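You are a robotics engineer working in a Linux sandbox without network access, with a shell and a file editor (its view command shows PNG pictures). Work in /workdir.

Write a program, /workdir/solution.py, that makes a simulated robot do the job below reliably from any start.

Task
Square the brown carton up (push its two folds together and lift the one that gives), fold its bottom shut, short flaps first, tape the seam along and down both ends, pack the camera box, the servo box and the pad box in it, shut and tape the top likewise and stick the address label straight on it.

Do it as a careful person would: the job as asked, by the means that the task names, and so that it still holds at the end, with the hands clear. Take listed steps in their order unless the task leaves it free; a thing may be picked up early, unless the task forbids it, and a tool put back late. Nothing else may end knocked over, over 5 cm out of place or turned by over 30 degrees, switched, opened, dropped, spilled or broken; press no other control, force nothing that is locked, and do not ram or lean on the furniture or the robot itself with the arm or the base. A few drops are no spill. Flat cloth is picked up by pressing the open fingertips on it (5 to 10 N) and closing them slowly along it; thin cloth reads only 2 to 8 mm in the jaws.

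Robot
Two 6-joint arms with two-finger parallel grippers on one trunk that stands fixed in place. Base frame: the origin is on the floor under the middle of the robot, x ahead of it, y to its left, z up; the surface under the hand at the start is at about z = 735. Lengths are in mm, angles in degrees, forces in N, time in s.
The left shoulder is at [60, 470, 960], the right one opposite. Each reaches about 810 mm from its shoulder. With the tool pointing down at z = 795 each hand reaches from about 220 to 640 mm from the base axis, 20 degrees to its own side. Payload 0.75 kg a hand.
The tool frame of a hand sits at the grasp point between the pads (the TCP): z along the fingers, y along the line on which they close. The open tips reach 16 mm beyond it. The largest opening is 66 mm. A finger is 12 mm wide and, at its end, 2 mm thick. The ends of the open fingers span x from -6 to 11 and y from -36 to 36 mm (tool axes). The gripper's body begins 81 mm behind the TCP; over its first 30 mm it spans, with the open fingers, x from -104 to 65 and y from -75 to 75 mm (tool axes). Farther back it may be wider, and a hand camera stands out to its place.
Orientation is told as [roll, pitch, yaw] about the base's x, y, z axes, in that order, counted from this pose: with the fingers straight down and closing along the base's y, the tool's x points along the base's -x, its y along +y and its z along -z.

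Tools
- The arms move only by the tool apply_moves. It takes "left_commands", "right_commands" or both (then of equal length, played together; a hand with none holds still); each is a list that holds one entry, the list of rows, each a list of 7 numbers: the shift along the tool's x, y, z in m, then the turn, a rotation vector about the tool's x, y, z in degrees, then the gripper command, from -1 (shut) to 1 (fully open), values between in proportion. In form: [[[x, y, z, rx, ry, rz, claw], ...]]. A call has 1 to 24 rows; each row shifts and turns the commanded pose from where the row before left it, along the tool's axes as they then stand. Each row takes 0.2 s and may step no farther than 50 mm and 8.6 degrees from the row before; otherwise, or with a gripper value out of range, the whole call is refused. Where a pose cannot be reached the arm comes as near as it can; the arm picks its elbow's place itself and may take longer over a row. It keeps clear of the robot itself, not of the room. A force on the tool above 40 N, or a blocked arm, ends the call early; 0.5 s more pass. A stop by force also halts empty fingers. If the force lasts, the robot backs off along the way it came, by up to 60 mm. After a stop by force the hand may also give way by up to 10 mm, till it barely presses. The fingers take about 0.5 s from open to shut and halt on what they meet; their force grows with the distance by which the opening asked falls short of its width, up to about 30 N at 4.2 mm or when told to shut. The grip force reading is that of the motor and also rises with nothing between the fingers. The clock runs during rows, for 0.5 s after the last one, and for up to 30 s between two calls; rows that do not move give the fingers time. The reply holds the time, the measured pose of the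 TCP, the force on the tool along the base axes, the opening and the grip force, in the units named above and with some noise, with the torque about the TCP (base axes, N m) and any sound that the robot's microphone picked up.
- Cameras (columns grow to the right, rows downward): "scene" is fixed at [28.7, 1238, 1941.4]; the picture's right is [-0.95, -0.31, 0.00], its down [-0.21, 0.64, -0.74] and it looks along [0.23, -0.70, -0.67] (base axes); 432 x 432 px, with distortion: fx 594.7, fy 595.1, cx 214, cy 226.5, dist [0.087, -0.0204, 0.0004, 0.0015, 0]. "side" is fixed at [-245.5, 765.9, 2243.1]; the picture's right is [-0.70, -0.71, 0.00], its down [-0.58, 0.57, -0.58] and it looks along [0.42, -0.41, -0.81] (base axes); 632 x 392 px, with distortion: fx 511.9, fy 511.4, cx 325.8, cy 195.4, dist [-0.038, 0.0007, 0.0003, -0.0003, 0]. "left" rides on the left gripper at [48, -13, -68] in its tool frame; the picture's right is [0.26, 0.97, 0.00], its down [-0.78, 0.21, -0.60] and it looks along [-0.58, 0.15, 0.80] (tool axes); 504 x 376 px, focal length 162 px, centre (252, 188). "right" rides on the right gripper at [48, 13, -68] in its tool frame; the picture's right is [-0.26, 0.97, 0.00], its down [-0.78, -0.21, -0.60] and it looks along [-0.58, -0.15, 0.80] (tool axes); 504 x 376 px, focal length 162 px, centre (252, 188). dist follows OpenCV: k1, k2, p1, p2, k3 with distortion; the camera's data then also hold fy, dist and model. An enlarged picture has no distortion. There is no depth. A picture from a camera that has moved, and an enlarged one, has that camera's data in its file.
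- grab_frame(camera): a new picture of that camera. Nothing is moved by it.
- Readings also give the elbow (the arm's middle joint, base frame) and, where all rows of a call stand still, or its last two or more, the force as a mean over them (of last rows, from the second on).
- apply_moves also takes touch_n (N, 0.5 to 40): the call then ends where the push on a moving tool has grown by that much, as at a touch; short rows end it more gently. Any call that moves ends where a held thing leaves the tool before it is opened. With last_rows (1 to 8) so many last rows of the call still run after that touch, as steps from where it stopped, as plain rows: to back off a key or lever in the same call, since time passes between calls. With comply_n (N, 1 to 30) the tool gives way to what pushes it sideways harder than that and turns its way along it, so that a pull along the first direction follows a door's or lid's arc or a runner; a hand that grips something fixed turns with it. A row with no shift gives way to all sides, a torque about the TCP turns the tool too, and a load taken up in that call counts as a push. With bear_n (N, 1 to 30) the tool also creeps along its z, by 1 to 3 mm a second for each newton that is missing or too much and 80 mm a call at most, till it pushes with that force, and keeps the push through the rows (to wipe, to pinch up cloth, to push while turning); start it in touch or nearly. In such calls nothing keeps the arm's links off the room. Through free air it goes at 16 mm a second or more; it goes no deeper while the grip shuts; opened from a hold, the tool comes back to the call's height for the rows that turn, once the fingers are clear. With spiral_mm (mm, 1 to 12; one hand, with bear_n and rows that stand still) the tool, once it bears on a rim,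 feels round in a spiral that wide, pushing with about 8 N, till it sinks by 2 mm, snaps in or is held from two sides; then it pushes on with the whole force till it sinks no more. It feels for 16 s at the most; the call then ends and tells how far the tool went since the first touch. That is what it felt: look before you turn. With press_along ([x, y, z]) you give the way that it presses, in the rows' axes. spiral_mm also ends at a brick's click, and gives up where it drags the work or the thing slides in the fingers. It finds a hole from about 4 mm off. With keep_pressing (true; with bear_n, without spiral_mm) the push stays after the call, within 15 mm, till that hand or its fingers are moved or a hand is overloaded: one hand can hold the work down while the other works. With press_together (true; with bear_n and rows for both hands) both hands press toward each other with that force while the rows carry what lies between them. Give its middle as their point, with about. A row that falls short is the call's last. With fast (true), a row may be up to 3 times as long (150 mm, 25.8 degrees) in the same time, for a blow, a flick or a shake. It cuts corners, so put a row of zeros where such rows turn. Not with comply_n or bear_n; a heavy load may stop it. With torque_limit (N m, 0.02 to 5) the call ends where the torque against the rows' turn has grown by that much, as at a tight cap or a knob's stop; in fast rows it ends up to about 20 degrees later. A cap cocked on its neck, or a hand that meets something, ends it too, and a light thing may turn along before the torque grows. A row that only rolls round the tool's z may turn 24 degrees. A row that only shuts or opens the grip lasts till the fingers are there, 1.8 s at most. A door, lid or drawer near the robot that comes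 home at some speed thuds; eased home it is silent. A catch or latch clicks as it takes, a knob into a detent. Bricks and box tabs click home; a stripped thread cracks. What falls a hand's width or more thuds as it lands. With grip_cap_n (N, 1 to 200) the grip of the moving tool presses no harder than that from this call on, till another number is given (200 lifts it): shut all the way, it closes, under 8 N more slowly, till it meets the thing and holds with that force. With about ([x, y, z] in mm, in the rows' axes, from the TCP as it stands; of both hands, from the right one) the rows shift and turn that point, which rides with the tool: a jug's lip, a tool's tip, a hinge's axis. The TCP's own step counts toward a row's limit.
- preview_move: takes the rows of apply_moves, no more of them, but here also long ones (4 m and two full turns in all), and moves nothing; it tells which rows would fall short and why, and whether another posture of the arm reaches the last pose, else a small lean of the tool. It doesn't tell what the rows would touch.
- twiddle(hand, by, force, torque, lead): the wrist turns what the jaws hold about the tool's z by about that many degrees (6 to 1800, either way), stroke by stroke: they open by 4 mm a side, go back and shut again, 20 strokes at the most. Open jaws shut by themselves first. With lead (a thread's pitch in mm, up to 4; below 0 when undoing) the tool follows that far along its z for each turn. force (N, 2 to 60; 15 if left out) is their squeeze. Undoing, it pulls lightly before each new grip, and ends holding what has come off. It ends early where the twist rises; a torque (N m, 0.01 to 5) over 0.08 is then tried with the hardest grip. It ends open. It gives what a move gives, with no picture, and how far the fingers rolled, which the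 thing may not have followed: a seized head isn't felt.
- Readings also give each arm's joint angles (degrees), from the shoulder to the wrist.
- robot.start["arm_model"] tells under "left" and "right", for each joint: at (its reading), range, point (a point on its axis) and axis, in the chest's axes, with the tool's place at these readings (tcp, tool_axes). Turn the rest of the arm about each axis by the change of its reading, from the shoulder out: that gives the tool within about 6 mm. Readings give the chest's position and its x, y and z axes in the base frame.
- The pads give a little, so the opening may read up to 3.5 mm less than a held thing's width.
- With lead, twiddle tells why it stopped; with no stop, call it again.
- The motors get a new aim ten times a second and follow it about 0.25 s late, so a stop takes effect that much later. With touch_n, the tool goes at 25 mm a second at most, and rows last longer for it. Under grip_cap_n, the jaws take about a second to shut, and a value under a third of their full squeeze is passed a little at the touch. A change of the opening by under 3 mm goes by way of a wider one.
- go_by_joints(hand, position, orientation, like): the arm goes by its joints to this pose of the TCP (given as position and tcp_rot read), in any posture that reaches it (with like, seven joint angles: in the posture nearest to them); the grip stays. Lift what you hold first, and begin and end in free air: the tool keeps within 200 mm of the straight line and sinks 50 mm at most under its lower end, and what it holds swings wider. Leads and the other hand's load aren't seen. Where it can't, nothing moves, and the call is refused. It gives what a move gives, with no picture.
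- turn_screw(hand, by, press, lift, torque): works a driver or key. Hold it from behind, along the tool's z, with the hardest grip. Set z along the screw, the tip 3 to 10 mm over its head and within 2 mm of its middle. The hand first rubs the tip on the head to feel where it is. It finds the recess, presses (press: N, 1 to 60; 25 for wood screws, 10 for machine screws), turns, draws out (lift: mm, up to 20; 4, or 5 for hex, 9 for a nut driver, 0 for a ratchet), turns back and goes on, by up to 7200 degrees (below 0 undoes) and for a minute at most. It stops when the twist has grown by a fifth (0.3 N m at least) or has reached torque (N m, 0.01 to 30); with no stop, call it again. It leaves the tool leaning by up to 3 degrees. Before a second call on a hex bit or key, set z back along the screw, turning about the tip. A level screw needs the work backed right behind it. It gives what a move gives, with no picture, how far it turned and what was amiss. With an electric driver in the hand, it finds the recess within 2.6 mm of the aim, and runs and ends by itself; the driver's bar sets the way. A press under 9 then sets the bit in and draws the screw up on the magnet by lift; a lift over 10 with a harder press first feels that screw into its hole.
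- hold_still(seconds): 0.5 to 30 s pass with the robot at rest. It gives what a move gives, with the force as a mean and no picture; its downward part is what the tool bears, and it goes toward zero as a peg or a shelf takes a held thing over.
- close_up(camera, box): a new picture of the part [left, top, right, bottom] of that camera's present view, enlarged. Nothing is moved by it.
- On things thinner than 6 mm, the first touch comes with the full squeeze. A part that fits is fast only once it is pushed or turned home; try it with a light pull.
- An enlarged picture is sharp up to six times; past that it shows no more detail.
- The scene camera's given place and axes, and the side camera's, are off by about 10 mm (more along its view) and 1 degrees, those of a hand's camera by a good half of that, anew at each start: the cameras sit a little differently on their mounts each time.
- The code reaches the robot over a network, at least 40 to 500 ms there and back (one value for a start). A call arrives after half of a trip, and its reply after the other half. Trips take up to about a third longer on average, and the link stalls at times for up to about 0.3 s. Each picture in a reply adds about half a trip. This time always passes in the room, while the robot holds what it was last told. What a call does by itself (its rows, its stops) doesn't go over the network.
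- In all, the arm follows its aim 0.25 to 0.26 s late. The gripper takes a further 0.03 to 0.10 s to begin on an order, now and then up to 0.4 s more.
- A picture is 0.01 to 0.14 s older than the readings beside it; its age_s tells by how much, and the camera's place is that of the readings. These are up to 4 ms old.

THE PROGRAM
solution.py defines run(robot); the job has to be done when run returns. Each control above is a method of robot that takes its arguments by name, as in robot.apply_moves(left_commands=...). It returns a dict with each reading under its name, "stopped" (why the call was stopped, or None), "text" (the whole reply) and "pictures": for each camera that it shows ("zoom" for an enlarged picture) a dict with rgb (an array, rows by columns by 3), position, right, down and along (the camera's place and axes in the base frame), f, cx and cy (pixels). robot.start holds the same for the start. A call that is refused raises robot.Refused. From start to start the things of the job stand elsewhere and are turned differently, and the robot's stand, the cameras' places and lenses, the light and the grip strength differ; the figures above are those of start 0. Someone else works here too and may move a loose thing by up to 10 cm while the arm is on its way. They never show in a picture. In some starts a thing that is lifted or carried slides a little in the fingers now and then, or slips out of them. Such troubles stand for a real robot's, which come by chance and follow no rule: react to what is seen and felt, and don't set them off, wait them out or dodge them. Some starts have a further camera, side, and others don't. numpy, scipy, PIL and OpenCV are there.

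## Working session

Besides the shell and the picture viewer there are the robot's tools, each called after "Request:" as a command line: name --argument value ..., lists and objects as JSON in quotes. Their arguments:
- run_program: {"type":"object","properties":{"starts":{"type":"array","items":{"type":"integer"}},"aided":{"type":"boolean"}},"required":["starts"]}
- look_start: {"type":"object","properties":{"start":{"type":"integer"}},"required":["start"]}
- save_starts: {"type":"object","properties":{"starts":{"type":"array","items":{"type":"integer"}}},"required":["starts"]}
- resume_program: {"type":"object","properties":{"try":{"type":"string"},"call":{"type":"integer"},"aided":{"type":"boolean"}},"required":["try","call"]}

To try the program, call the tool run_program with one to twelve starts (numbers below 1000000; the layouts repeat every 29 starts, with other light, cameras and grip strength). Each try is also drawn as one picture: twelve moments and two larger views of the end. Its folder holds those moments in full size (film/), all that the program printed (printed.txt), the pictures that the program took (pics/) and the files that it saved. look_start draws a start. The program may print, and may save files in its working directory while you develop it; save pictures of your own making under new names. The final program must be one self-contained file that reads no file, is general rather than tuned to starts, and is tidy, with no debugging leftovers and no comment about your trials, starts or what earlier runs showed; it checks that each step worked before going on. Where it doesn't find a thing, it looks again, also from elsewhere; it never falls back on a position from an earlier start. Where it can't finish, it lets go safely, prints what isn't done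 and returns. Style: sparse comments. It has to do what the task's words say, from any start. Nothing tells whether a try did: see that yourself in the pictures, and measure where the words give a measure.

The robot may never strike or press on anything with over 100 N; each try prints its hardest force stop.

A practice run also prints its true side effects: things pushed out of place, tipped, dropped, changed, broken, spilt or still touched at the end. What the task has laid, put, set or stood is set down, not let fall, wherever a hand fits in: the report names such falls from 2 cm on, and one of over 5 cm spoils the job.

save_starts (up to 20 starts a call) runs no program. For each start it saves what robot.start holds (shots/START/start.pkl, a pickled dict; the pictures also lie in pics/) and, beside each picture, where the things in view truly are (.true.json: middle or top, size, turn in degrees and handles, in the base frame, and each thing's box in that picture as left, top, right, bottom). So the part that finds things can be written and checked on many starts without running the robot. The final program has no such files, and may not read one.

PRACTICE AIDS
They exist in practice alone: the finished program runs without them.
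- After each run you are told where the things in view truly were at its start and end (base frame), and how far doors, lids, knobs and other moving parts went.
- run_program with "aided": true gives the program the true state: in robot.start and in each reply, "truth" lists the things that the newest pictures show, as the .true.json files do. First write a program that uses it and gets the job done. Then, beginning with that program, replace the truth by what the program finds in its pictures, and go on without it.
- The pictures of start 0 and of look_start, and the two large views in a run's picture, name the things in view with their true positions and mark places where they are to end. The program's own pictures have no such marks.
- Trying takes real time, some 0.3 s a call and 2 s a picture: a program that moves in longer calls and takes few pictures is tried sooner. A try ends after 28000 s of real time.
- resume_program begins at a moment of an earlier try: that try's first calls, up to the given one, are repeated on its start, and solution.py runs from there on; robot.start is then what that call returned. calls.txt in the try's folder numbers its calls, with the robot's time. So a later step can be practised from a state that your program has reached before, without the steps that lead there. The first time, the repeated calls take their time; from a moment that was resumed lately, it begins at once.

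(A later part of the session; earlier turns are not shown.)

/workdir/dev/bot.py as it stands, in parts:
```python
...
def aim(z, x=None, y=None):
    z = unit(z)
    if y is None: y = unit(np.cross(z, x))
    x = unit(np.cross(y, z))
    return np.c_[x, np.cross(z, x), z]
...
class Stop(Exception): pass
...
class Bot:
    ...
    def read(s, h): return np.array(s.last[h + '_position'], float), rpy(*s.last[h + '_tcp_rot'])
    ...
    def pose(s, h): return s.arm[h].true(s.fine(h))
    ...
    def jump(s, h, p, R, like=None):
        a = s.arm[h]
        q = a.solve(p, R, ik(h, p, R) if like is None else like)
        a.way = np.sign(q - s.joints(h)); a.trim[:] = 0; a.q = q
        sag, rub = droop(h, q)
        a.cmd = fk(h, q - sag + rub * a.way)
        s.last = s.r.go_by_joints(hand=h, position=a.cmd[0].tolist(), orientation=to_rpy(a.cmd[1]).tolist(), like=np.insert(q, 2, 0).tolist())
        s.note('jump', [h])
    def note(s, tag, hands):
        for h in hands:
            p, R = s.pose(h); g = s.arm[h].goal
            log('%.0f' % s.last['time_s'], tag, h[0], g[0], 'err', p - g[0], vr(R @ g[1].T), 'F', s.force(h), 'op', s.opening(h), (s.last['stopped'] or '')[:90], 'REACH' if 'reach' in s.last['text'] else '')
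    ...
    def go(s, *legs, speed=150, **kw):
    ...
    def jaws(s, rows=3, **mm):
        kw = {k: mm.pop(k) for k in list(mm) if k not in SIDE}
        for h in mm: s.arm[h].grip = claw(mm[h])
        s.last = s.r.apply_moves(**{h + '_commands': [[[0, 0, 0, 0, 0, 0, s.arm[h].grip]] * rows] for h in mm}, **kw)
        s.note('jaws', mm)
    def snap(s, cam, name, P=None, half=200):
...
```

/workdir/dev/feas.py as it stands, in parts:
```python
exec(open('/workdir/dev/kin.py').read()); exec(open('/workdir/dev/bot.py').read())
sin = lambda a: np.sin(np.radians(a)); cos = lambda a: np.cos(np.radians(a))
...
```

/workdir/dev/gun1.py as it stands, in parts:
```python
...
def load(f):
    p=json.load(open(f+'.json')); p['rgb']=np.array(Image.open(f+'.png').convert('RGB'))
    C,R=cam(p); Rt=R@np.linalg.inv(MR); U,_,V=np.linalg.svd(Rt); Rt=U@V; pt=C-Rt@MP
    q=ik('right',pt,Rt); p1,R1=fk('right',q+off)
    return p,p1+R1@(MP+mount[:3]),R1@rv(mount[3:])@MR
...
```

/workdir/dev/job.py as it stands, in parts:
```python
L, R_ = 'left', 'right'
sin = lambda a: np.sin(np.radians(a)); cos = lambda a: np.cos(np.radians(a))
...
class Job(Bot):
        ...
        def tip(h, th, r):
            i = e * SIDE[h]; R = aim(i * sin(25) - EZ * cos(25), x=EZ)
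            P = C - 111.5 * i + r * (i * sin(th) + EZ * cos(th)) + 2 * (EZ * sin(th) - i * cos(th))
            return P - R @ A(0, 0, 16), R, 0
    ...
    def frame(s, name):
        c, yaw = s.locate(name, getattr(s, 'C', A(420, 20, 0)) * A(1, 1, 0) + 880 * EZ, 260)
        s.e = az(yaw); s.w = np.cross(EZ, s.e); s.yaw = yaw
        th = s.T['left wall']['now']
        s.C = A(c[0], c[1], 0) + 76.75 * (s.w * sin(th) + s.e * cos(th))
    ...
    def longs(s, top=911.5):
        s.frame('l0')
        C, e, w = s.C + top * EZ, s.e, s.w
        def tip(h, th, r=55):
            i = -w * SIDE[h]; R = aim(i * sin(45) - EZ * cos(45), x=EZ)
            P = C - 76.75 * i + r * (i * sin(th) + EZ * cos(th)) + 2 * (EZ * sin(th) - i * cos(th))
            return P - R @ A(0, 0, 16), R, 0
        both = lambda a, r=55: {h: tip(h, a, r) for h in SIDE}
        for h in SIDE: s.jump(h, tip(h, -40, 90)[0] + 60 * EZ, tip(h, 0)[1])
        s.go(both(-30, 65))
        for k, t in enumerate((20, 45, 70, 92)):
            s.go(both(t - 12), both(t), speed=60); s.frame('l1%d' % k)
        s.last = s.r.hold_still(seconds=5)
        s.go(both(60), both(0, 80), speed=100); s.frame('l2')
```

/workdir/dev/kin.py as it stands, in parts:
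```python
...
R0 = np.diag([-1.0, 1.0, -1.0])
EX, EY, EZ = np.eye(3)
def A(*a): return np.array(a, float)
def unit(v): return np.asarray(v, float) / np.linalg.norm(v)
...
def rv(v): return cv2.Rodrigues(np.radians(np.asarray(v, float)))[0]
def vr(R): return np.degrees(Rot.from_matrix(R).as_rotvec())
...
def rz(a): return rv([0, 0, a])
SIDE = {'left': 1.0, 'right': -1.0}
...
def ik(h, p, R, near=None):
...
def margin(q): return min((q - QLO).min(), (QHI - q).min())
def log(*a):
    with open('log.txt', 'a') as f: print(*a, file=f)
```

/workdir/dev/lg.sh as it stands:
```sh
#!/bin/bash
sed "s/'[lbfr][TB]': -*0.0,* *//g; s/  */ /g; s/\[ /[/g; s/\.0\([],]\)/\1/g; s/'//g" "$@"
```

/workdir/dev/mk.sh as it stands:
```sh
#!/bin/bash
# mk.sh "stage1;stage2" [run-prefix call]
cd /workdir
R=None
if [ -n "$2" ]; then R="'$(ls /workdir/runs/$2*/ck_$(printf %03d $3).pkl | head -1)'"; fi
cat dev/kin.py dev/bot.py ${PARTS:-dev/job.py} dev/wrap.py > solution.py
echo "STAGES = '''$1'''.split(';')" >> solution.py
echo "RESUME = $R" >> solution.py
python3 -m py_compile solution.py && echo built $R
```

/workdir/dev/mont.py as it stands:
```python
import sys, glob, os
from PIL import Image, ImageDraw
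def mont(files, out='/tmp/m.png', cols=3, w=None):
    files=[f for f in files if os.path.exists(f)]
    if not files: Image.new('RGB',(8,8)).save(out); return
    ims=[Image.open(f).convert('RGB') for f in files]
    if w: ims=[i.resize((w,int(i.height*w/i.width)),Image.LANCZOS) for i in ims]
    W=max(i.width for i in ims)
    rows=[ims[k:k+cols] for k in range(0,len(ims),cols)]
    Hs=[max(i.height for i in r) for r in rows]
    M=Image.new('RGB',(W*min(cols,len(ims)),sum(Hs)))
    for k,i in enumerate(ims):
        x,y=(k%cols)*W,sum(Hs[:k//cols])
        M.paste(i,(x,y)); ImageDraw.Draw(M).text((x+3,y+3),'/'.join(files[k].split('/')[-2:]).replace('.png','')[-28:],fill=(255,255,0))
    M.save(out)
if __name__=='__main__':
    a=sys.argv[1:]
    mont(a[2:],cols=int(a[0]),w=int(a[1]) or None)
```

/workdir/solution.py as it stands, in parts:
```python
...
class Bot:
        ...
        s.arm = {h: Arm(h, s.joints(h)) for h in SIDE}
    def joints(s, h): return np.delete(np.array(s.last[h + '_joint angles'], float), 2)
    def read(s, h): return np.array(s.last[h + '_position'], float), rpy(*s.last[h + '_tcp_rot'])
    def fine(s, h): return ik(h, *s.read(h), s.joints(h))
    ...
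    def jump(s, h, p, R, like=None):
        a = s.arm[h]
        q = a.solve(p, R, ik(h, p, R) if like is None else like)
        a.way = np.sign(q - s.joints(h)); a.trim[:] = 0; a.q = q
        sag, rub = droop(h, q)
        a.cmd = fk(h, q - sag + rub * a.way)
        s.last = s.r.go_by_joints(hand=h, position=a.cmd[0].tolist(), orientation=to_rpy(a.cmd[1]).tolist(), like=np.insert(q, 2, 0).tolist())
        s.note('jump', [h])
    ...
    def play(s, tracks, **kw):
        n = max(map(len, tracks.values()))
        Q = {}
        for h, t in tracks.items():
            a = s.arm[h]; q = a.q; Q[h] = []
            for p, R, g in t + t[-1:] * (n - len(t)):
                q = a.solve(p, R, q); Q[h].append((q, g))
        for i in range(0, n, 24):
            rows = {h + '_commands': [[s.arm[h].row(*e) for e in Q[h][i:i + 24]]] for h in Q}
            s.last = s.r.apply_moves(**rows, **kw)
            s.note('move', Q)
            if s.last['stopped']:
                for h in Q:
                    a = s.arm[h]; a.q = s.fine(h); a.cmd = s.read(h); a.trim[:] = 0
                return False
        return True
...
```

```bash
cd /workdir; d=$(ls -d runs/* | tail -1); echo $d; dev/lg.sh $d/log.txt; python3 dev/mont.py 4 420 $d/y[12].png $d/l1*.png $d/l2.png
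```

```text
runs/030_start0
===== turn call 43
 truth y0 ([341, 30, 861], -97, 90) {rB: 69.8, lB: 50.9, bB: -0.7, fB: -0.9, rw: 87.4, lw: 87.4, bw: 92.6, bT: -0.6}
125 move r [400. -200. 1050.] err [-0.9 0.8 -2.1] [0. -0.3 0. ] F [5.1 3.1 1. ] op 0.1 
126 move l [430. 200. 1060.] err [0.6 1.6 3.4] [-0. -0.3 0. ] F [-0.2 0. -1.1] op 0.0 
130 jump l [500.2 67.4 1048. ] err [1. -0.7 0.4] [-0.3 -0.3 -0. ] F [-4.4 3.3 -0.4] op 0.0 
131 move l [500.2 67.4 968. ] err [-0.9 -1.4 2. ] [-0.1 -0. -0.1] F [1.8 -1.6 3. ] op 39.8 
132 jaws l [500.2 67.4 968. ] err [-1.3 -1.7 1.3] [-0.2 -0.1 -0.1] F [1.4 1.4 5.2] op 2.2 
 truth y1 ([342, 32, 861], -98, 90) {bB: 0.5, lB: 50.9, bw: 91.7, lw: 88.3, rB: 69.6, fB: -0.9, bT: -0.2, rw: 88.3, fT: 1.4}
137 move l [414.8 86.9 970. ] err [0.8 1. 3.6] [-0.4 -0.2 0.1] F [-0.5 0.9 0. ] op 2.2 
138 jaws l [414.8 86.9 970. ] err [0.5 2.1 3.4] [-0. -0.2 0.4] F [0.1 0.8 -0.2] op 40.4 
140 move l [414.8 86.9 1038. ] err [-1.2 1. 1. ] [0. -0.2 0. ] F [0.2 0.3 -3.1] op 40.4 
 truth y2 ([379, -69, 861], -32, 90) {bB: -1.1, lB: 50.8, fB: -0.9, bw: 93.1, rB: 69.6, lw: 86.9, rw: 86.9, bT: -0.1, }
===== done turn call 54
===== longs call 54
 truth l0 ([379, -69, 861], -32, 90) {bB: -1.1, lB: 50.8, fB: -0.9, bw: 93.1, rB: 69.6, lw: 86.9, rw: 86.9, bT: -0.1, }
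Traceback (most recent call last):
 File "solution.py", line 314, in run
 try: eval(job. + name + ( if ( in name else ()))
 ~~~~^^^^^^^^^^^^^^^^^^^^^^^^^^^^^^^^^^^^^^^^^^^^^^^
 File "<string>", line 1, in <module>
 File "solution.py", line 283, in longs
 for h in SIDE: s.jump(h, tip(h, -40, 90)[0] + 60 * EZ, tip(h, 0)[1])
 ~~~~~~^^^^^^^^^^^^^^^^^^^^^^^^^^^^^^^^^^^^^^^^^^^^^^^
 File "solution.py", line 111, in jump
 q = a.solve(p, R, ik(h, p, R) if like is None else like)
 File "solution.py", line 86, in solve
 raise Stop(f{s.h} hand cannot reach {p} {to_rpy(R)} {q})
<run_path>.Stop: left hand cannot reach [501.3 118.8 1050.5] [0. 45. 58.] [23.2 55.9 11.6 51.5 109.9 100.9]
```

View /tmp/m.png

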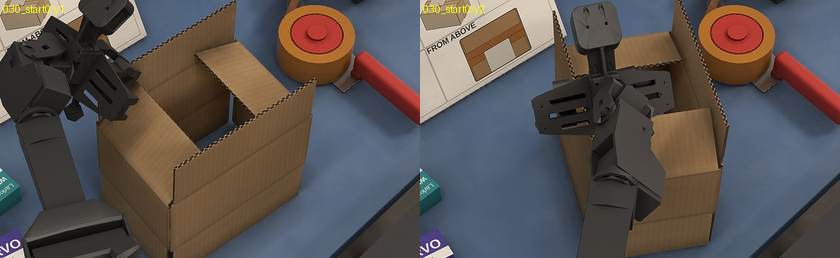

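```bash
cd /workdir; python3 - <<'EOF'
p='/workdir/dev/job.py'; t=open(p).read()
t=t.replace("i = -w * SIDE[h]; R = aim(i * sin(45) - EZ * cos(45), x=EZ)\n            P = C - 76.75 * i","i = -w * SIDE[h]; R = aim((rz(50) @ i if h == L else rz(-20) @ i) * sin(50 if h == L else 30) - EZ * cos(50 if h == L else 30), x=EZ * SIDE[h] * -1)\n            P = C - 76.75 * i")
t=t.replace("for h in SIDE: s.jump(h, tip(h, -40, 90)[0] + 60 * EZ, tip(h, 0)[1])","for h in SIDE:\n            poses = [(tip(h, -40, 90)[0] + 50 * EZ, tip(h, 0)[1]), tip(h, -30, 65), tip(h, 92)]\n            s.jump(h, *poses[0], like=s.posture(h, poses)[1])")
open(p,'w').write(t)
p='/workdir/dev/bot.py'; t=open(p).read()
t=t.replace("    def note(s, tag, hands):","""    def posture(s, h, poses):
        path = [poses[0][:2]]
        for p, R, *_ in poses[1:]:
            p0, Ra = path[-1]; w = vr(Ra.T @ R); n = int(max(np.linalg.norm(p - p0) / 40, np.linalg.norm(w) / 12)) + 1
            path += [(p0 + (p - p0) * t, Ra @ rv(w * t)) for t in np.arange(1, n + 1) / n]
        q = ik(h, *path[0]); other = q * A(1, 1, 1, 1, -1, 1); other[[3, 5]] = other[[3, 5]] % 360 - 180
        best = []
        for q0 in (q, other):
            q, ease = q0, 99
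            for p, R in path:
                q = ik(h, p, R, q); ease = min(ease, margin(q), abs(q[4]), q[2] - 14)
            best.append((ease, q0))
        log('   posture', h, [(round(e), q.round()) for e, q in best])
        return max(best, key=lambda b: b[0])
    def note(s, tag, hands):""")
open(p,'w').write(t)
EOF
dev/mk.sh "longs" 030 54
```

```text
built '/workdir/runs/030_start0/ck_054.pkl'
```

Request:
resume_program --try "030_start0" --call 54 --aided true

```text
start 0: the program ran to its end; ended at 166 s after 15 calls; force stops 0; side effects: carton front bottom is still touched; carton back bottom is still touched; picture: runs/031_start0/film.png
truly, at the start (base frame, mm): brown carton middle [361.0, 96.0, 737.0], turned -94.0 degrees; camera box middle [613.0, 236.0, 752.0], turned 89.0 degrees; brown carton inside top [317.0, 99.0, 813.0], turned -94.0 degrees; servo box middle [523.0, 282.0, 755.0], turned -104.0 degrees; pad box middle [439.0, 391.0, 751.0], turned 6.0 degrees; address label middle [498.0, -450.0, 810.0], turned -100.0 degrees; ball of twine middle [435.0, 520.0, 770.0], turned -90.0 degrees; brown carton back bottom flap middle [261.0, -47.0, 746.0], turned to 0.0 degrees (shut 90.0, open 0.0); brown carton back wall middle [350.0, -54.0, 746.0], turned to 178.0 degrees (shut 90.0, open 0.0); brown carton left wall middle [364.0, 131.0, 743.0], turned to 2.0 degrees (shut 90.0, open 0.0); brown carton left top flap middle [449.0, 124.0, 743.0], turned to 0.0 degrees (shut 90.0, open 0.0); brown carton back top flap middle [438.0, -61.0, 746.0], turned to 0.0 degrees (shut 90.0, open 0.0); brown carton front bottom flap middle [273.0, 103.0, 737.0], turned to 0.0 degrees (shut 90.0, open 0.0); brown carton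 left bottom flap middle [279.0, 137.0, 743.0], turned to 0.0 degrees (shut 90.0, open 0.0); brown carton front top flap middle [450.0, 89.0, 737.0], turned to 0.0 degrees (shut 90.0, open 0.0); red tape gun middle [433.0, -275.0, 764.0], turned -5.0 degrees
truly, at the end (base frame, mm): brown carton middle [420.0, -45.0, 861.0], turned -36.0 degrees; camera box middle [613.0, 236.0, 752.0], turned 89.0 degrees; brown carton inside top [464.0, 17.0, 908.0], turned -36.0 degrees; servo box middle [523.0, 282.0, 755.0], turned -104.0 degrees; pad box middle [439.0, 391.0, 751.0], turned 6.0 degrees; address label middle [498.0, -450.0, 810.0], turned -100.0 degrees; brown carton back bottom flap middle [510.0, 75.0, 953.0], turned to 3.5 degrees (shut 90.0, open 0.0); brown carton front bottom flap middle [420.0, -45.0, 950.0], turned to 2.5 degrees (shut 90.0, open 0.0); brown carton back wall middle [513.0, 78.0, 864.0], turned to 91.3 degrees (shut 90.0, open 0.0); brown carton left bottom flap middle [398.0, 63.0, 934.0], turned to 50.9 degrees (shut 90.0, open 0.0); brown carton right bottom flap middle [528.0, -28.0, 923.0], turned to 69.7 degrees (shut 90.0, open 0.0); brown carton left wall middle [376.0, 82.0, 863.0], turned to 88.7 degrees (shut 90.0, open 0.0); brown carton right wall middle [557.0, -49.0, 863.0], turned to 88.7 degrees (shut 90.0, open 0.0); brown carton front top flap middle [421.0, -43.0, 773.0], turned to 0.3 degrees (shut 90.0, open 0.0); brown carton back top flap middle [514.0, 79.0, 776.0], turned to 0.1 degrees (shut 90.0, open 0.0); brown carton left top flap middle [377.0, 84.0, 778.0], turned to -0.0 degrees (shut 90.0, open 0.0)
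truly, parts that move: brown carton back bottom flap turns from 90 (shut) to 0 (open) degrees: 0 at the start, -0.8 to 5.3 on the way, 3.5 at the end; brown carton back wall turns from 90 (shut) to 0 (open) degrees: 178 at the start, 90.8 to 178 on the way, 91.3 at the end; brown carton left wall turns from 90 (shut) to 0 (open) degrees: 2 at the start, 2 to 89.2 on the way, 88.7 at the end; brown carton left top flap turns from 90 (shut) to 0 (open) degrees: 0 at the start, 0 to 0 on the way, -0 at the end; brown carton back top flap turns from 90 (shut) to 0 (open) degrees: 0 at the start, -0.6 to 3.2 on the way, 0.1 at the end; brown carton front bottom flap turns from 90 (shut) to 0 (open) degrees: 0 at the start, -0.9 to 3.4 on the way, 2.5 at the end; brown carton left bottom flap turns from 90 (shut) to 0 (open) degrees: 0 at the start, 0 to 53 on the way, 50.9 at the end; brown carton front top flap turns from 90 (shut) to 0 (open) degrees: 0 at the start, -2.6 to 2 on the way, 0.3 at the end
```

```bash
cd /workdir; d=$(ls -d runs/* | tail -1); echo $d; dev/lg.sh $d/log.txt; python3 dev/mont.py 3 420 $d/l1*.png $d/l2.png
```

```text
runs/031_start0
===== longs call 54
 truth l0 ([379, -69, 861], -32, 90) {bB: -0.8, lB: 50.7, fB: -0.9, bw: 92.9, rB: 69.6, lw: 87.1, rw: 87.1, }
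 posture left [(25, array([28., 16., 86., 46., 48., -67.])), (25, array([28., 16., 86., -134., -48., 113.]))]
143 jump l [491.3 121.1 1039.4] err [-0.4 -0. -0.5] [0.2 0.1 -0.2] F [-4.5 1.6 -0.1] op 40.4 
 posture right [(15, array([54., -1., 100., -10., 53., -160.])), (5, array([54., -1., 100., 170., -53., 20.]))]
148 jump r [344.5 -126.4 1043. ] err [0.4 -0.4 0.8] [-0. -0.4 0.1] F [3. 4.7 1.2] op 0.1 
149 move r [357.8 -105.1 980.6] err [0.4 -1.5 -1.3] [-0.1 -0.1 -0.2] F [1.9 -0.1 2.5] op 0.1 
149 move l [477.9 99.7 977.1] err [-1.6 1.1 -3.7] [0.1 -0.1 -0.3] F [1.3 0.3 2.3] op 0.0 
151 move r [384.9 -61.7 977.7] err [-4.2 -6.3 -4. ] [-1.3 1.1 -0.2] F [-13.1 -18.4 -0.7] op 0.1 
151 move l [450.8 56.3 974.2] err [21. 19.6 -1.6] [0.6 -1. 3. ] F [4.8 15.8 -0.2] op 0.0 
 truth l10 ([388, -60, 861], -37, 90) {bB: 5, fB: 3.4, bw: 90.8, lB: 50.7, rB: 69.6, lw: 89.2, rw: 89.2, fT: 0.4, }
153 move r [395.8 -44.3 965.7] err [-4.9 -11.1 -6.7] [-2.1 1.7 -0.9] F [-18.4 -25.4 0.8] op 0.1 
153 move l [439.9 38.9 962.1] err [49.2 44.2 10.2] [-0.7 -1.5 7.3] F [13. 22.4 10. ] op 0.0 
 truth l11 ([407, -53, 861], -36, 90) {fB: 3.2, bB: 5.3, bw: 91, lB: 50.8, rB: 69.6, lw: 89, rw: 89, fT: -2.6, bT: 3.2, }
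 SAID 63 [stops so far: 1, stopped in row 3 (left hand): the arm was blocked (hand on something outside); the commanded pose is now the measured one]
154 move r [403. -32.8 946. ] err [-7.4 -13.2 -8.5] [-2.9 2.6 -1. ] F [1.6 3.7 -0.2] op 0.1 stopped in row 3 (left hand): the arm was blocked (hand on something outside); the command 
154 move l [432.8 27.4 942.5] err [69. 63.8 27. ] [-1.5 -1.6 10. ] F [2.8 0.5 0.3] op 0.0 stopped in row 3 (left hand): the arm was blocked (hand on something outside); the command 
 truth l12 ([417, -46, 861], -37, 90) {fB: 2.8, bB: 5.1, bw: 91, lB: 50.9, rB: 69.6, lw: 89, fT: -1.2, rw: 89, bT: 1.4, }
 SAID 65 [stops so far: 2, stopped in row 10 (left hand): the arm was blocked (hand on something outside); the commanded pose is now the measured one]
158 move r [405.1 -29.4 925.4] err [-5.8 -13.6 15.1] [-2. 1.3 -0.9] F [-0.5 -0.9 1.3] op 0.1 stopped in row 10 (left hand): the arm was blocked (hand on something outside); the comman 
158 move l [430.6 24. 921.9] err [77. 70.5 46.5] [-1.9 -2.9 11.4] F [1.7 0. 0.8] op 0.0 stopped in row 10 (left hand): the arm was blocked (hand on something outside); the comman 
 truth l13 ([420, -43, 861], -38, 90) {fB: 2.6, bB: 4.7, bw: 91, lB: 50.9, rB: 69.7, lw: 89, fT: -1.5, rw: 89, bT: 2.4, }
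 SAID 67 [stops so far: 2]
 SAID 68 [stops so far: 3, stopped in row 7 (left hand): the arm was blocked (hand on something outside); the commanded pose is now the measured one]
166 move r [374.9 -77.8 1005.4] err [20.2 33.1 -40.9] [-0.4 0.7 -0.3] F [-3.2 -4.5 -0.8] op 0.1 stopped in row 7 (left hand): the arm was blocked (hand on something outside); the command 
166 move l [460.9 72.4 1001.8] err [41.7 20.5 -29. ] [-1.3 -2.3 9.6] F [0.7 -0.5 0.6] op 0.0 stopped in row 7 (left hand): the arm was blocked (hand on something outside); the command 
 truth l2 ([420, -45, 861], -36, 89) {bB: 3.5, fB: 2.5, bw: 91.3, lB: 50.9, rB: 69.7, lw: 88.7, rw: 88.7, fT: 0.3, bT: 0.1, }
===== done longs call 69
```

View /tmp/m.png

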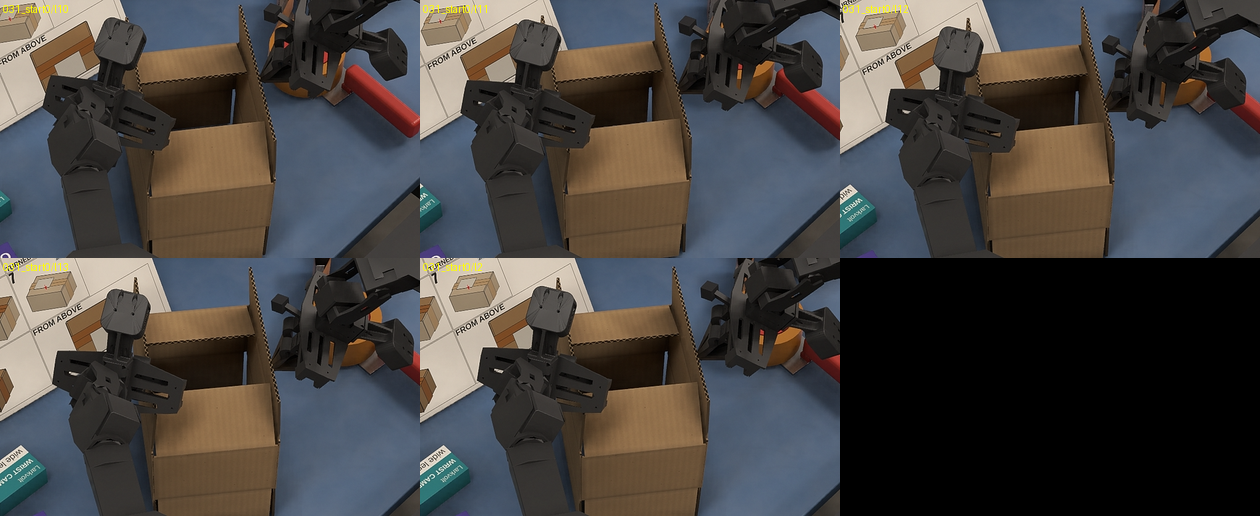

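```bash
cd /workdir; cat >> dev/job.py <<'EOF'
    def shorts(s, top=908):
        s.frame('h0')
        C, e, w = s.C + top * EZ, s.e, s.w
        def tip(h, a, z):
            i = e * SIDE[h]; R = aim(i * sin(12) - EZ * cos(12), x=-w)
            return C - i * (111.5 - a) + z * EZ - R @ A(0, 0, 16), R, 0
        both = lambda a, z: {h: tip(h, a, z) for h in SIDE}
        for h in SIDE: s.jump(h, *tip(h, -55, 70)[:2])
        s.go(both(-45, 55))
        s.go(both(10, 50), both(32, 25), both(33, 0), speed=80); s.frame('h1')
        s.go(both(24, -22), speed=40); s.frame('h2')
        s.go(both(18, -34), speed=40); s.frame('h3')
        s.go(both(12, -42), speed=40); s.frame('h4')
        s.last = s.r.hold_still(seconds=8)
        s.go(both(30, -5), both(20, 90), speed=100); s.frame('h5')
EOF
python3 - <<'EOF'
p='/workdir/dev/job.py'; t=open(p).read()
t=t.replace("s.go(both(t - 12), both(t), speed=60); s.frame('l1%d' % k)","s.go(both(t - 12), both(t), speed=60); s.frame('l1%d' % k)\n            if k == 1 and s.T['front bottom flap']['now'] < 20: raise Stop('jam')")
open(p,'w').write(t)
EOF
dev/mk.sh "shorts;turn;longs" 027 26
```

```text
built '/workdir/runs/027_start0/ck_026.pkl'
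```

Request:
resume_program --try "027_start0" --call 26 --aided true

```text
start 0: the program ran to its end; ended at 123 s after 41 calls; force stops 0; side effects: none; picture: runs/032_start0/film.png
truly, at the start (base frame, mm): brown carton middle [361.0, 96.0, 737.0], turned -94.0 degrees; camera box middle [613.0, 236.0, 752.0], turned 89.0 degrees; brown carton inside top [317.0, 99.0, 813.0], turned -94.0 degrees; servo box middle [523.0, 282.0, 755.0], turned -104.0 degrees; pad box middle [439.0, 391.0, 751.0], turned 6.0 degrees; address label middle [498.0, -450.0, 810.0], turned -100.0 degrees; ball of twine middle [435.0, 520.0, 770.0], turned -90.0 degrees; brown carton back bottom flap middle [261.0, -47.0, 746.0], turned to 0.0 degrees (shut 90.0, open 0.0); brown carton back wall middle [350.0, -54.0, 746.0], turned to 178.0 degrees (shut 90.0, open 0.0); brown carton left wall middle [364.0, 131.0, 743.0], turned to 2.0 degrees (shut 90.0, open 0.0); brown carton left top flap middle [449.0, 124.0, 743.0], turned to 0.0 degrees (shut 90.0, open 0.0); brown carton back top flap middle [438.0, -61.0, 746.0], turned to 0.0 degrees (shut 90.0, open 0.0); brown carton front bottom flap middle [273.0, 103.0, 737.0], turned to 0.0 degrees (shut 90.0, open 0.0); brown carton left bottom flap middle [279.0, 137.0, 743.0], turned to 0.0 degrees (shut 90.0, open 0.0); brown carton front top flap middle [450.0, 89.0, 737.0], turned to 0.0 degrees (shut 90.0, open 0.0); red tape gun middle [433.0, -275.0, 764.0], turned -5.0 degrees
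truly, at the end (base frame, mm): brown carton middle [381.0, -71.0, 861.0], turned -36.0 degrees; camera box middle [613.0, 236.0, 752.0], turned 89.0 degrees; brown carton inside top [426.0, -9.0, 906.0], turned -36.0 degrees; servo box middle [523.0, 282.0, 755.0], turned -104.0 degrees; pad box middle [439.0, 391.0, 751.0], turned 6.0 degrees; address label middle [498.0, -450.0, 810.0], turned -100.0 degrees; brown carton front bottom flap middle [397.0, -48.0, 937.0], turned to 48.4 degrees (shut 90.0, open 0.0); brown carton back bottom flap middle [457.0, 26.0, 936.0], turned to 52.1 degrees (shut 90.0, open 0.0); brown carton left bottom flap middle [368.0, 32.0, 909.0], turned to 88.3 degrees (shut 90.0, open 0.0); brown carton back wall middle [475.0, 50.0, 861.0], turned to 91.8 degrees (shut 90.0, open 0.0); brown carton right bottom flap middle [488.0, -53.0, 909.0], turned to 88.4 degrees (shut 90.0, open 0.0); brown carton left wall middle [337.0, 56.0, 861.0], turned to 88.2 degrees (shut 90.0, open 0.0); brown carton right wall middle [518.0, -76.0, 861.0], turned to 88.2 degrees (shut 90.0, open 0.0); brown carton back top flap middle [475.0, 50.0, 773.0], turned to -0.4 degrees (shut 90.0, open 0.0); brown carton front top flap middle [381.0, -70.0, 773.0], turned to 1.7 degrees (shut 90.0, open 0.0); brown carton left top flap middle [337.0, 56.0, 777.0], turned to -0.0 degrees (shut 90.0, open 0.0)
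truly, parts that move: brown carton back bottom flap turns from 90 (shut) to 0 (open) degrees: 0 at the start, -1.5 to 90.3 on the way, 52.1 at the end; brown carton back wall turns from 90 (shut) to 0 (open) degrees: 178 at the start, 88.4 to 178 on the way, 91.8 at the end; brown carton left wall turns from 90 (shut) to 0 (open) degrees: 2 at the start, 2 to 91.6 on the way, 88.2 at the end; brown carton left top flap turns from 90 (shut) to 0 (open) degrees: 0 at the start, 0 to 0 on the way, -0 at the end; brown carton back top flap turns from 90 (shut) to 0 (open) degrees: 0 at the start, -2 to 0.6 on the way, -0.4 at the end; brown carton front bottom flap turns from 90 (shut) to 0 (open) degrees: 0 at the start, 0 to 84.9 on the way, 48.4 at the end; brown carton left bottom flap turns from 90 (shut) to 0 (open) degrees: 0 at the start, 0 to 144 on the way, 88.3 at the end; brown carton front top flap turns from 90 (shut) to 0 (open) degrees: 0 at the start, 0 to 1.7 on the way, 1.7 at the end
```

```bash
cd /workdir; d=$(ls -d runs/* | tail -1); echo $d; dev/lg.sh $d/log.txt; python3 dev/mont.py 4 420 $d/h[45].png $d/l1*.png $d/l2.png
```

```text
runs/032_start0
===== shorts call 26
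 truth h0 ([342, 33, 861], -96, 90) {lw: 91.6, rw: 91.6, fB: 0.1, bw: 88.4}
59 jump l [436.3 196. 993.7] err [0.5 -0.5 0.9] [-0.2 -0.1 0.1] F [0.8 0.3 -1.7] op 65.9 
61 jump r [400.8 -141.8 993.7] err [-0.1 -0.6 1.5] [-0.1 -0.1 -0. ] F [0. -1.1 -2.7] op 66.1 
63 move r [401.8 -131.8 978.7] err [3.6 -1. 2. ] [0.2 -0.6 -0. ] F [-0.9 -0.7 1.2] op 0.0 
63 move l [435.2 186.1 978.7] err [-0.2 1.5 -2.3] [0.3 0.2 0.1] F [1.6 0.1 1.1] op 0.0 
65 move r [410. -54.3 923.7] err [0.7 3.6 9.2] [1.3 -0.9 0.3] F [2.4 3.5 8.3] op 0.0 
65 move l [427.1 108.5 923.7] err [0.8 -4. 6.9] [-1. -0.8 -0.4] F [2.2 -3.4 7.3] op 0.0 
 truth h1 ([339, 34, 861], -96, 90) {rB: 75.7, lB: 83.6, lw: 90.6, rw: 90.6, fB: 0.1, bw: 89.4, bT: -1.9}
67 move r [409. -63.2 901.7] err [-1.1 7.5 15.8] [1.8 -1. 0.3] F [5.5 10.8 6.1] op 0.0 
67 move l [428. 117.4 901.7] err [-2. -7.6 4.1] [-1. -0.1 -0.2] F [0.5 -4.5 5.3] op 0.0 
 truth h2 ([338, 34, 861], -96, 90) {lB: 124.1, rB: 101.9, lw: 90.2, rw: 90.2, bw: 89.8, fB: 0.1, bT: -2.0}
69 move r [408.4 -69.2 889.7] err [-0.5 7.5 15.6] [1.6 -1. 0.3] F [4.8 9.2 4.4] op 0.0 
69 move l [428.6 123.4 889.7] err [-0.1 -5.3 4.8] [-0.9 -0.2 -0.4] F [0.6 -3.7 7.4] op 0.0 
 truth h3 ([339, 34, 861], -96, 90) {lB: 143.9, rB: 128, lw: 90.2, rw: 90.2, bw: 89.8, fB: 0.1, bT: -1.3}
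70 move r [407.8 -75.2 881.7] err [-0.1 8.4 17.6] [1.9 -1.2 0.2] F [5.4 9.5 7.1] op 0.0 
70 move l [429.3 129.4 881.7] err [-0.7 -13.2 10.7] [-1.9 -0.5 -0.3] F [2.7 -9.4 17. ] op 0.0 
 truth h4 ([339, 34, 861], -96, 90) {lB: 143, rB: 143.2, lw: 90.2, rw: 90.2, bw: 89.8, fB: 0.1, bT: -1.1}
82 move r [408.6 -67.2 1013.7] err [0.6 -0.6 1. ] [-0.2 -0.2 0.1] F [-0.4 0.8 -2.4] op 0.0 
82 move l [428.4 121.4 1013.7] err [2.8 2.6 -1.1] [-0. -0.1 0.4] F [0.2 0.2 -2.2] op 0.0 
 truth h5 ([340, 36, 861], -96, 90) {lB: 85.9, rB: 86.1, fB: 0.1, lw: 89.4, rw: 89.4, bw: 90.6, bT: -0.6}
===== done shorts call 41
===== turn call 41
 truth y0 ([340, 36, 861], -96, 90) {lB: 85.9, rB: 86.1, fB: 0.1, lw: 89.4, rw: 89.4, bw: 90.6, bT: -0.6}
85 move r [400. -200. 1050.] err [-1.6 1.6 0.8] [-0. -0.2 0.1] F [4.6 3.6 1.4] op 0.0 
86 move l [430. 200. 1060.] err [1.1 1.2 -0.5] [-0.1 0.1 -0. ] F [6.5 -2.5 1.7] op 0.0 
88 jump l [498.8 78.8 1048. ] err [0.7 0.2 -0.3] [-0.2 -0. -0.1] F [-6.3 3.1 -1.5] op 0.0 
90 move l [498.8 78.8 968. ] err [1.5 1.8 -1.5] [0.1 0. -0.1] F [0.8 0.8 1.5] op 39.7 
92 jaws l [498.8 78.8 968. ] err [1.5 1.6 -2.5] [-0. 0.1 0.1] F [0.7 0.7 5.6] op 2.4 
 truth y1 ([343, 37, 862], -96, 90) {bB: -0.1, lB: 85.9, bw: 90.8, lw: 89.2, rB: 86, fB: 0.1, bT: 0.1, rw: 89.2, fT: 1.0}
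96 move l [414.8 86.9 970. ] err [-0. -0.3 0.9] [-0.1 -0.1 -0.1] F [-2.4 3.9 -0.3] op 2.4 
97 jaws l [414.8 86.9 970. ] err [0.3 -0.5 1.7] [-0.1 -0.4 -0.2] F [-1. 3.6 -0.4] op 40.2 
99 move l [414.8 86.9 1038. ] err [-3. -0.3 -0.9] [0.4 0.1 -0.5] F [0.5 -1.8 -2.4] op 40.2 
 truth y2 ([382, -71, 861], -32, 90) {bB: -1.4, lB: 85.9, fB: 0.1, bw: 92.6, lw: 87.4, rB: 86, rw: 87.4, bT: 0.1, }
===== done turn call 52
===== longs call 52
 truth l0 ([382, -71, 861], -32, 90) {bB: -1.4, lB: 85.9, fB: 0.1, bw: 92.6, rB: 86, lw: 87.4, rw: 87.4, bT: 0.1, }
 posture left [(25, array([28., 17., 85., 46., 48., -67.])), (25, array([28., 17., 85., -134., -48., 113.]))]
102 jump l [493.9 119.3 1039.4] err [0.1 0.4 -0.4] [-0. -0. 0.2] F [-4.9 1.4 -0.5] op 40.2 
 posture right [(14, array([53., -1., 100., -10., 53., -161.])), (5, array([53., -1., 100., 170., -53., 19.]))]
106 jump r [347.1 -128.2 1043. ] err [0. -0.1 0.6] [-0.1 -0.4 0.1] F [2.5 5.2 1.4] op 0.0 
107 move r [360.5 -106.9 980.6] err [-1.6 0.6 1.7] [-0.1 0.1 0. ] F [1.4 1.3 1.9] op 0.0 
107 move l [480.6 98. 977.1] err [0.5 -1. -1.1] [0. -0.3 -0. ] F [-0.1 -0.3 2.4] op 0.3 
109 move r [387.6 -63.5 977.7] err [-0.7 -3.6 -1.4] [-0.6 0.3 -0.3] F [-6.3 -9.9 -0.4] op 0.0 
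109 move l [453.5 54.6 974.2] err [9.7 8.9 -1.5] [0.2 -0.6 1.3] F [0.4 7.3 0.2] op 0.3 
 truth l10 ([384, -68, 861], -34, 90) {bB: 12.8, fB: 15.8, bw: 91.9, lB: 86.3, rB: 86, lw: 88.1, rw: 88.1, bT: 0.1, fT: 0.9, }
111 move r [398.5 -46.1 965.7] err [-0.2 -4.5 -1.5] [-0.7 0.5 -0.3] F [-6.2 -11.2 0.7] op 0.0 
111 move l [442.6 37.1 962.1] err [14.2 11.2 5.9] [-0.5 -1.2 1.8] F [2.8 6.9 6.5] op 0.3 
 truth l11 ([382, -70, 861], -36, 90) {bB: 27.2, fB: 42.1, lB: 87.5, rB: 86.2, bw: 91.3, lw: 88.7, rw: 88.7, fT: 0.9, bT: 0.1, }
113 move r [405.6 -34.6 946. ] err [2. -3.2 4.2] [-0.3 -0.1 -0.2] F [-4.9 -8.4 2.7] op 0.0 
113 move l [435.4 25.7 942.5] err [11.1 7.5 6.8] [-0.6 -1.2 1.3] F [3.5 5.1 7.1] op 0.3 
 truth l12 ([382, -70, 861], -36, 90) {bB: 63.1, fB: 61.5, lB: 88.4, rB: 88.4, bw: 91.1, lw: 88.9, rw: 88.9, bT: 0.6, fT: 0.3, }
115 move r [407.8 -31.2 925.4] err [3.9 1. 8.1] [0.7 -1. -0.1] F [2.5 -0.3 6.5] op 0.0 
115 move l [433.3 22.2 921.9] err [2.4 -0.6 9.4] [-0.8 -0.9 0.1] F [0. 0. 7.6] op 0.3 
 truth l13 ([382, -70, 861], -36, 90) {fB: 82.3, bB: 90.3, lB: 90, rB: 90, bw: 91.4, lw: 88.6, rw: 88.6, bT: 0.5, fT: 0.5, }
123 move r [377.5 -79.5 1005.4] err [1.2 -0.4 -0.1] [0.1 -0.2 0.2] F [2.5 4.4 0.2] op 0.0 
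123 move l [463.5 70.6 1001.8] err [0.4 -1. 2.5] [0. 0.1 -0. ] F [0.5 0.3 -2.6] op 0.3 
 truth l2 ([381, -71, 861], -36, 90) {fB: 48.4, bB: 52.1, lB: 88.3, bw: 91.8, rB: 88.4, lw: 88.2, rw: 88.2, bT: -0.4, fT: 1.7, }
===== done longs call 67
```

View /tmp/m.png

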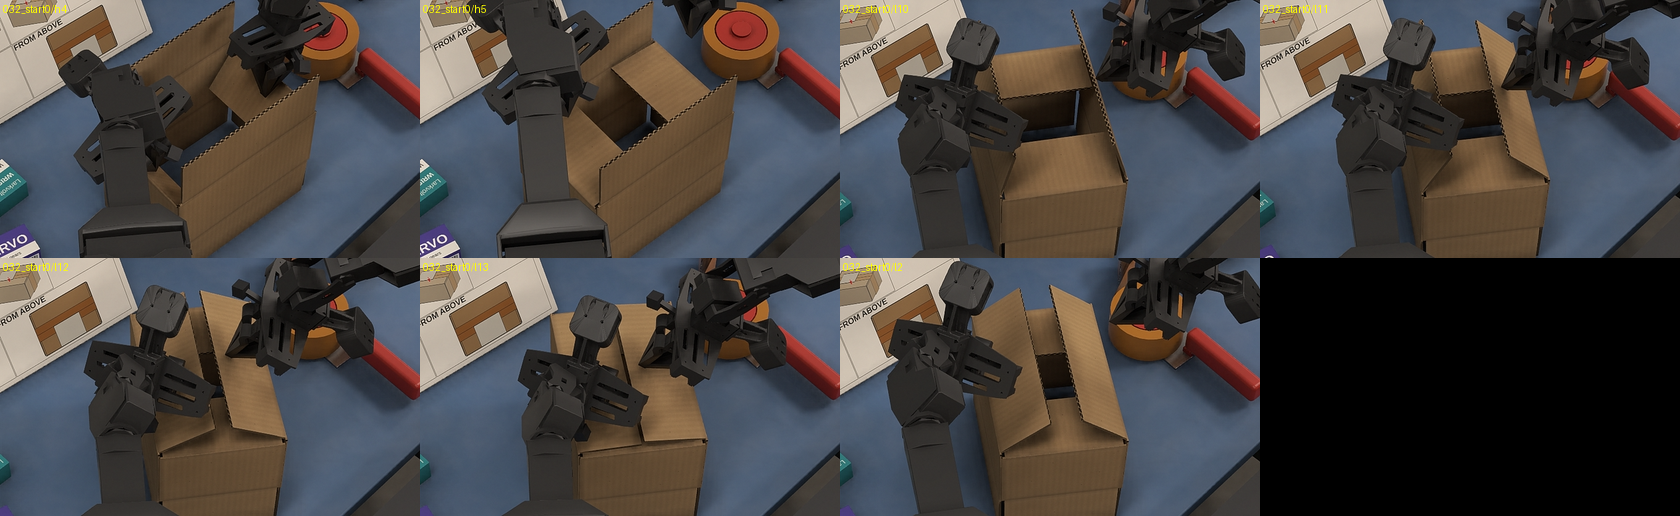

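```bash
cd /workdir; cat >> dev/job.py <<'EOF'
    def take_gun(s):
        s.go({L: (A(380, 200, 1040), None), R_: (A(380, -220, 1000), None, 50)})
        G = A(433, -275, 764); Rg = rz(-5); g = A(-35, -15.5, 0); Rt = R0 @ rz(180)
        grip = G + Rg @ g; RR = Rg @ Rt
        s.jump(R_, grip + 120 * EZ, RR); s.go({R_: (grip + 40 * EZ, RR, 45)}, {R_: (grip, RR, 45)}, speed=80)
        s.jaws(right=0, rows=4)
        s.snap(R_, 'g0')
        s.HR, s.Hp = Rt.T, -Rt.T @ g
        s.go({R_: (grip + 170 * EZ, RR)}, speed=200)
        s.top = 913.3
        path = [s.gun(170, 60, 0), s.gun(140, -45, 0), s.gun(125, 12, 0), s.gun(0, 12, 20), s.gun(-125, 12, 58), s.gun(-125, -50, 58), s.gun(-125, -50, 20)]
        s.jump(R_, *path[0], like=s.posture(R_, path)[1])
        s.inhand('g1'); s.snap(R_, 'g2')
    def gun(s, a, z, lean, side=0):
        d = -s.e; n = s.w
        x = -EZ * cos(lean) - d * sin(lean); Rw = np.c_[x, np.cross(-n, x), -n]; R = Rw @ s.HR.T
        return s.C + a * s.e + side * s.w + (s.top + z) * EZ - Rw @ A(142, -49, 0) - R @ s.Hp, R
    def inhand(s, name):
        s.snap('side', name, s.C + 1000 * EZ, 330); t = s.T['red tape gun']; p, R = s.pose(R_)
        v = R.T @ (A(*t['handles'][0]) - t['centre']); x = unit(-v * A(1, 0, 1)); s.HR = np.c_[x, -EY, np.cross(x, -EY)]; s.Hp = R.T @ (A(*t['centre']) - p)
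        log('inhand', vr(R0 @ rz(180) @ s.HR), s.Hp, v, t['tilt'])
    def holder(s, a, z, g=66):
        R = aim(rz(-10) @ s.e * sin(45) - EZ * cos(45), x=-EZ)
        return s.C + a * s.e + (s.top + z) * EZ - R @ A(6, 0, 16), R, g
    def hold(s):
        s.frame('k0')
        path = [s.holder(-45, 80), s.holder(-45, -10)]
        s.jump(L, *path[0][:2], like=s.posture(L, path)[1]); s.go({L: s.holder(-45, 60)})
        s.go({L: s.holder(-45, -10)}, speed=50)
        s.frame('k1')
    def tape(s):
        lift = 7
        G = lambda a, z, l: {R_: s.gun(a, z + lift, l)}
        P = s.C + 110 * s.e + s.top * EZ
        s.go(G(150, 20, -3), G(145, -40, -3)); s.inhand('p0'); s.go(G(140, -40, -3))
        s.go(G(117, -40, -3), speed=25); s.snap('side', 'p1', P, 150)
        s.go(G(117, 0, -3), speed=25); s.snap('side', 'p2', P, 150)
        s.go(G(117, 6, 0), G(108, 2, 0), G(90, -2, 0), speed=25); s.snap('side', 'p3', P, 150)
        s.go(G(20, -2, 5), speed=40); s.snap('side', 'p4', P, 150); s.snap('scene', 'p5', P, 150); s.inhand('p6')
EOF
dev/mk.sh "take_gun;hold;tape" 032 67
```

```text
built '/workdir/runs/032_start0/ck_067.pkl'
```

Request:
resume_program --try "032_start0" --call 67 --aided true

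```text
start 0: the program ran to its end; ended at 122 s after 0 calls; force stops 0; side effects: none; picture: runs/033_start0/film.png
truly, at the start (base frame, mm): brown carton middle [361.0, 96.0, 737.0], turned -94.0 degrees; camera box middle [613.0, 236.0, 752.0], turned 89.0 degrees; brown carton inside top [317.0, 99.0, 813.0], turned -94.0 degrees; servo box middle [523.0, 282.0, 755.0], turned -104.0 degrees; pad box middle [439.0, 391.0, 751.0], turned 6.0 degrees; address label middle [498.0, -450.0, 810.0], turned -100.0 degrees; ball of twine middle [435.0, 520.0, 770.0], turned -90.0 degrees; brown carton back bottom flap middle [261.0, -47.0, 746.0], turned to 0.0 degrees (shut 90.0, open 0.0); brown carton back wall middle [350.0, -54.0, 746.0], turned to 178.0 degrees (shut 90.0, open 0.0); brown carton left wall middle [364.0, 131.0, 743.0], turned to 2.0 degrees (shut 90.0, open 0.0); brown carton left top flap middle [449.0, 124.0, 743.0], turned to 0.0 degrees (shut 90.0, open 0.0); brown carton back top flap middle [438.0, -61.0, 746.0], turned to 0.0 degrees (shut 90.0, open 0.0); brown carton front bottom flap middle [273.0, 103.0, 737.0], turned to 0.0 degrees (shut 90.0, open 0.0); brown carton left bottom flap middle [279.0, 137.0, 743.0], turned to 0.0 degrees (shut 90.0, open 0.0); brown carton front top flap middle [450.0, 89.0, 737.0], turned to 0.0 degrees (shut 90.0, open 0.0); red tape gun middle [433.0, -275.0, 764.0], turned -5.0 degrees
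truly, at the end (base frame, mm): brown carton middle [383.0, -70.0, 861.0], turned -35.0 degrees; camera box middle [613.0, 236.0, 752.0], turned 89.0 degrees; brown carton inside top [427.0, -7.0, 906.0], turned -35.0 degrees; servo box middle [523.0, 282.0, 755.0], turned -104.0 degrees; pad box middle [439.0, 391.0, 751.0], turned 6.0 degrees; address label middle [498.0, -450.0, 810.0], turned -100.0 degrees; brown carton back bottom flap middle [457.0, 29.0, 936.0], turned to 52.1 degrees (shut 90.0, open 0.0); brown carton front bottom flap middle [399.0, -47.0, 938.0], turned to 47.9 degrees (shut 90.0, open 0.0); brown carton left bottom flap middle [368.0, 34.0, 910.0], turned to 87.8 degrees (shut 90.0, open 0.0); brown carton back wall middle [474.0, 54.0, 861.0], turned to 91.3 degrees (shut 90.0, open 0.0); brown carton right bottom flap middle [489.0, -50.0, 910.0], turned to 88.0 degrees (shut 90.0, open 0.0); brown carton left wall middle [337.0, 57.0, 861.0], turned to 88.7 degrees (shut 90.0, open 0.0); brown carton right wall middle [520.0, -72.0, 861.0], turned to 88.7 degrees (shut 90.0, open 0.0); brown carton back top flap middle [474.0, 54.0, 773.0], turned to -0.1 degrees (shut 90.0, open 0.0); brown carton front top flap middle [383.0, -69.0, 773.0], turned to 1.4 degrees (shut 90.0, open 0.0); brown carton left top flap middle [337.0, 57.0, 777.0], turned to -0.0 degrees (shut 90.0, open 0.0)
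truly, parts that move: brown carton back bottom flap turns from 90 (shut) to 0 (open) degrees: 0 at the start, -1.8 to 90.3 on the way, 52.1 at the end; brown carton back wall turns from 90 (shut) to 0 (open) degrees: 178 at the start, 88.4 to 178 on the way, 91.3 at the end; brown carton left wall turns from 90 (shut) to 0 (open) degrees: 2 at the start, 2 to 91.6 on the way, 88.7 at the end; brown carton left top flap turns from 90 (shut) to 0 (open) degrees: 0 at the start, 0 to 0 on the way, -0 at the end; brown carton back top flap turns from 90 (shut) to 0 (open) degrees: 0 at the start, -2.3 to 0.8 on the way, -0.1 at the end; brown carton front bottom flap turns from 90 (shut) to 0 (open) degrees: 0 at the start, 0 to 84.1 on the way, 47.9 at the end; brown carton left bottom flap turns from 90 (shut) to 0 (open) degrees: 0 at the start, 0 to 143.9 on the way, 87.8 at the end; brown carton front top flap turns from 90 (shut) to 0 (open) degrees: 0 at the start, 0 to 1.4 on the way, 1.4 at the end
```

```bash
cd /workdir; d=$(ls -d runs/* | tail -1); echo $d; dev/lg.sh $d/log.txt; python3 dev/mont.py 4 460 $d/g[012].png $d/k1.png $d/p[1-6].png
```

```text
runs/033_start0
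===== take_gun call 67
Traceback (most recent call last):
 File "solution.py", line 385, in run
 try: eval(job. + name + ( if ( in name else ()))
 ~~~~^^^^^^^^^^^^^^^^^^^^^^^^^^^^^^^^^^^^^^^^^^^^^^^
 File "<string>", line 1, in <module>
 File "solution.py", line 322, in take_gun
 s.go({L: (A(380, 200, 1040), None), R_: (A(380, -220, 1000), None, 50)})
 ~~~~^^^^^^^^^^^^^^^^^^^^^^^^^^^^^^^^^^^^^^^^^^^^^^^^^^^^^^^^^^^^^^^^^^^^
 File "solution.py", line 166, in go
 return s.play(tracks, **kw)
 ~~~~~~^^^^^^^^^^^^^^
 File "solution.py", line 141, in play
 q = a.solve(p, R, q); Q[h].append((q, g))
 File "solution.py", line 86, in solve
 raise Stop(f{s.h} hand cannot reach {p} {to_rpy(R)} {q})
<run_path>.Stop: right hand cannot reach [379.2 -173.2 1001.8] [0. 30. -142.] [45. -2. 108.5 -7.1 44.5 -175.4]
```

View /tmp/m.png

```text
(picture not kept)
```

```bash
cd /workdir; cat > dev/dry.py <<'EOF'
import sys, os, pickle, numpy as np
os.makedirs('/tmp/dry', exist_ok=True); src = open('/workdir/solution.py').read(); os.chdir('/tmp/dry')
if os.path.exists('log.txt'): os.remove('log.txt')
G = {}; exec(src, G)
start = pickle.load(open('/workdir/shots/%s/start.pkl' % (sys.argv[1] if len(sys.argv) > 1 else 0), 'rb'))
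jobs = []
init = G['Job'].__init__
def wrapped(s, r): jobs.append(s); init(s, r)
G['Job'].__init__ = wrapped
class Mock:
    class Refused(Exception): pass
    def __init__(s): s.start = start; s.t = 0
    def __getattr__(s, k):
        def call(**kw):
            j = jobs[0]; out = dict(start); out['stopped'] = None; out['text'] = ''
            s.t += .6 + .2 * max([len(v[0]) for a, v in kw.items() if a.endswith('_commands')] + [0]) + kw.get('seconds', 0) + 2 * (k == 'go_by_joints'); out['time_s'] = s.t
            for h, a in j.arm.items():
                p, R = G['fk'](h, a.q); out[h + '_position'] = p; out[h + '_tcp_rot'] = G['to_rpy'](R); out[h + '_joint angles'] = np.insert(a.q, 2, 0)
            out['pictures'] = {**start['pictures'], 'zoom': start['pictures']['scene']}
            return out
        return call
if 'inhand' in G['Job'].__dict__: G['Job'].inhand = lambda s, n: None
G['run'](Mock())
t = open('log.txt').read()
print('\n'.join(l[:170] for l in t.split('\n') if 'posture' in l or '=====' in l) if 'Traceback' not in t else t[t.index('Traceback') - 300:])
EOF
sed -i 's/s.go({L: (A(380, 200, 1040), None), R_: (A(380, -220, 1000), None, 50)})/s.go({L: (A(380, 200, 1040), None)})/' dev/job.py
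dev/mk.sh "take_gun;hold;tape" 032 67; python3 dev/dry.py
```

```text
built '/workdir/runs/032_start0/ck_067.pkl'
===== take_gun call 67
   posture right [(-104, array([  23.,   20.,   83.,  111.,   33., -115.])), (27, array([ 23.,  20.,  83., -69., -33.,  65.]))]
===== done take_gun call 75
===== hold call 75
   posture left [(15, array([ 57.,  14.,  93., -15.,  29.,  21.])), (10, array([  57.,   14.,   93.,  165.,  -29., -159.]))]
===== done hold call 80
===== tape call 80
===== done tape call 91
```

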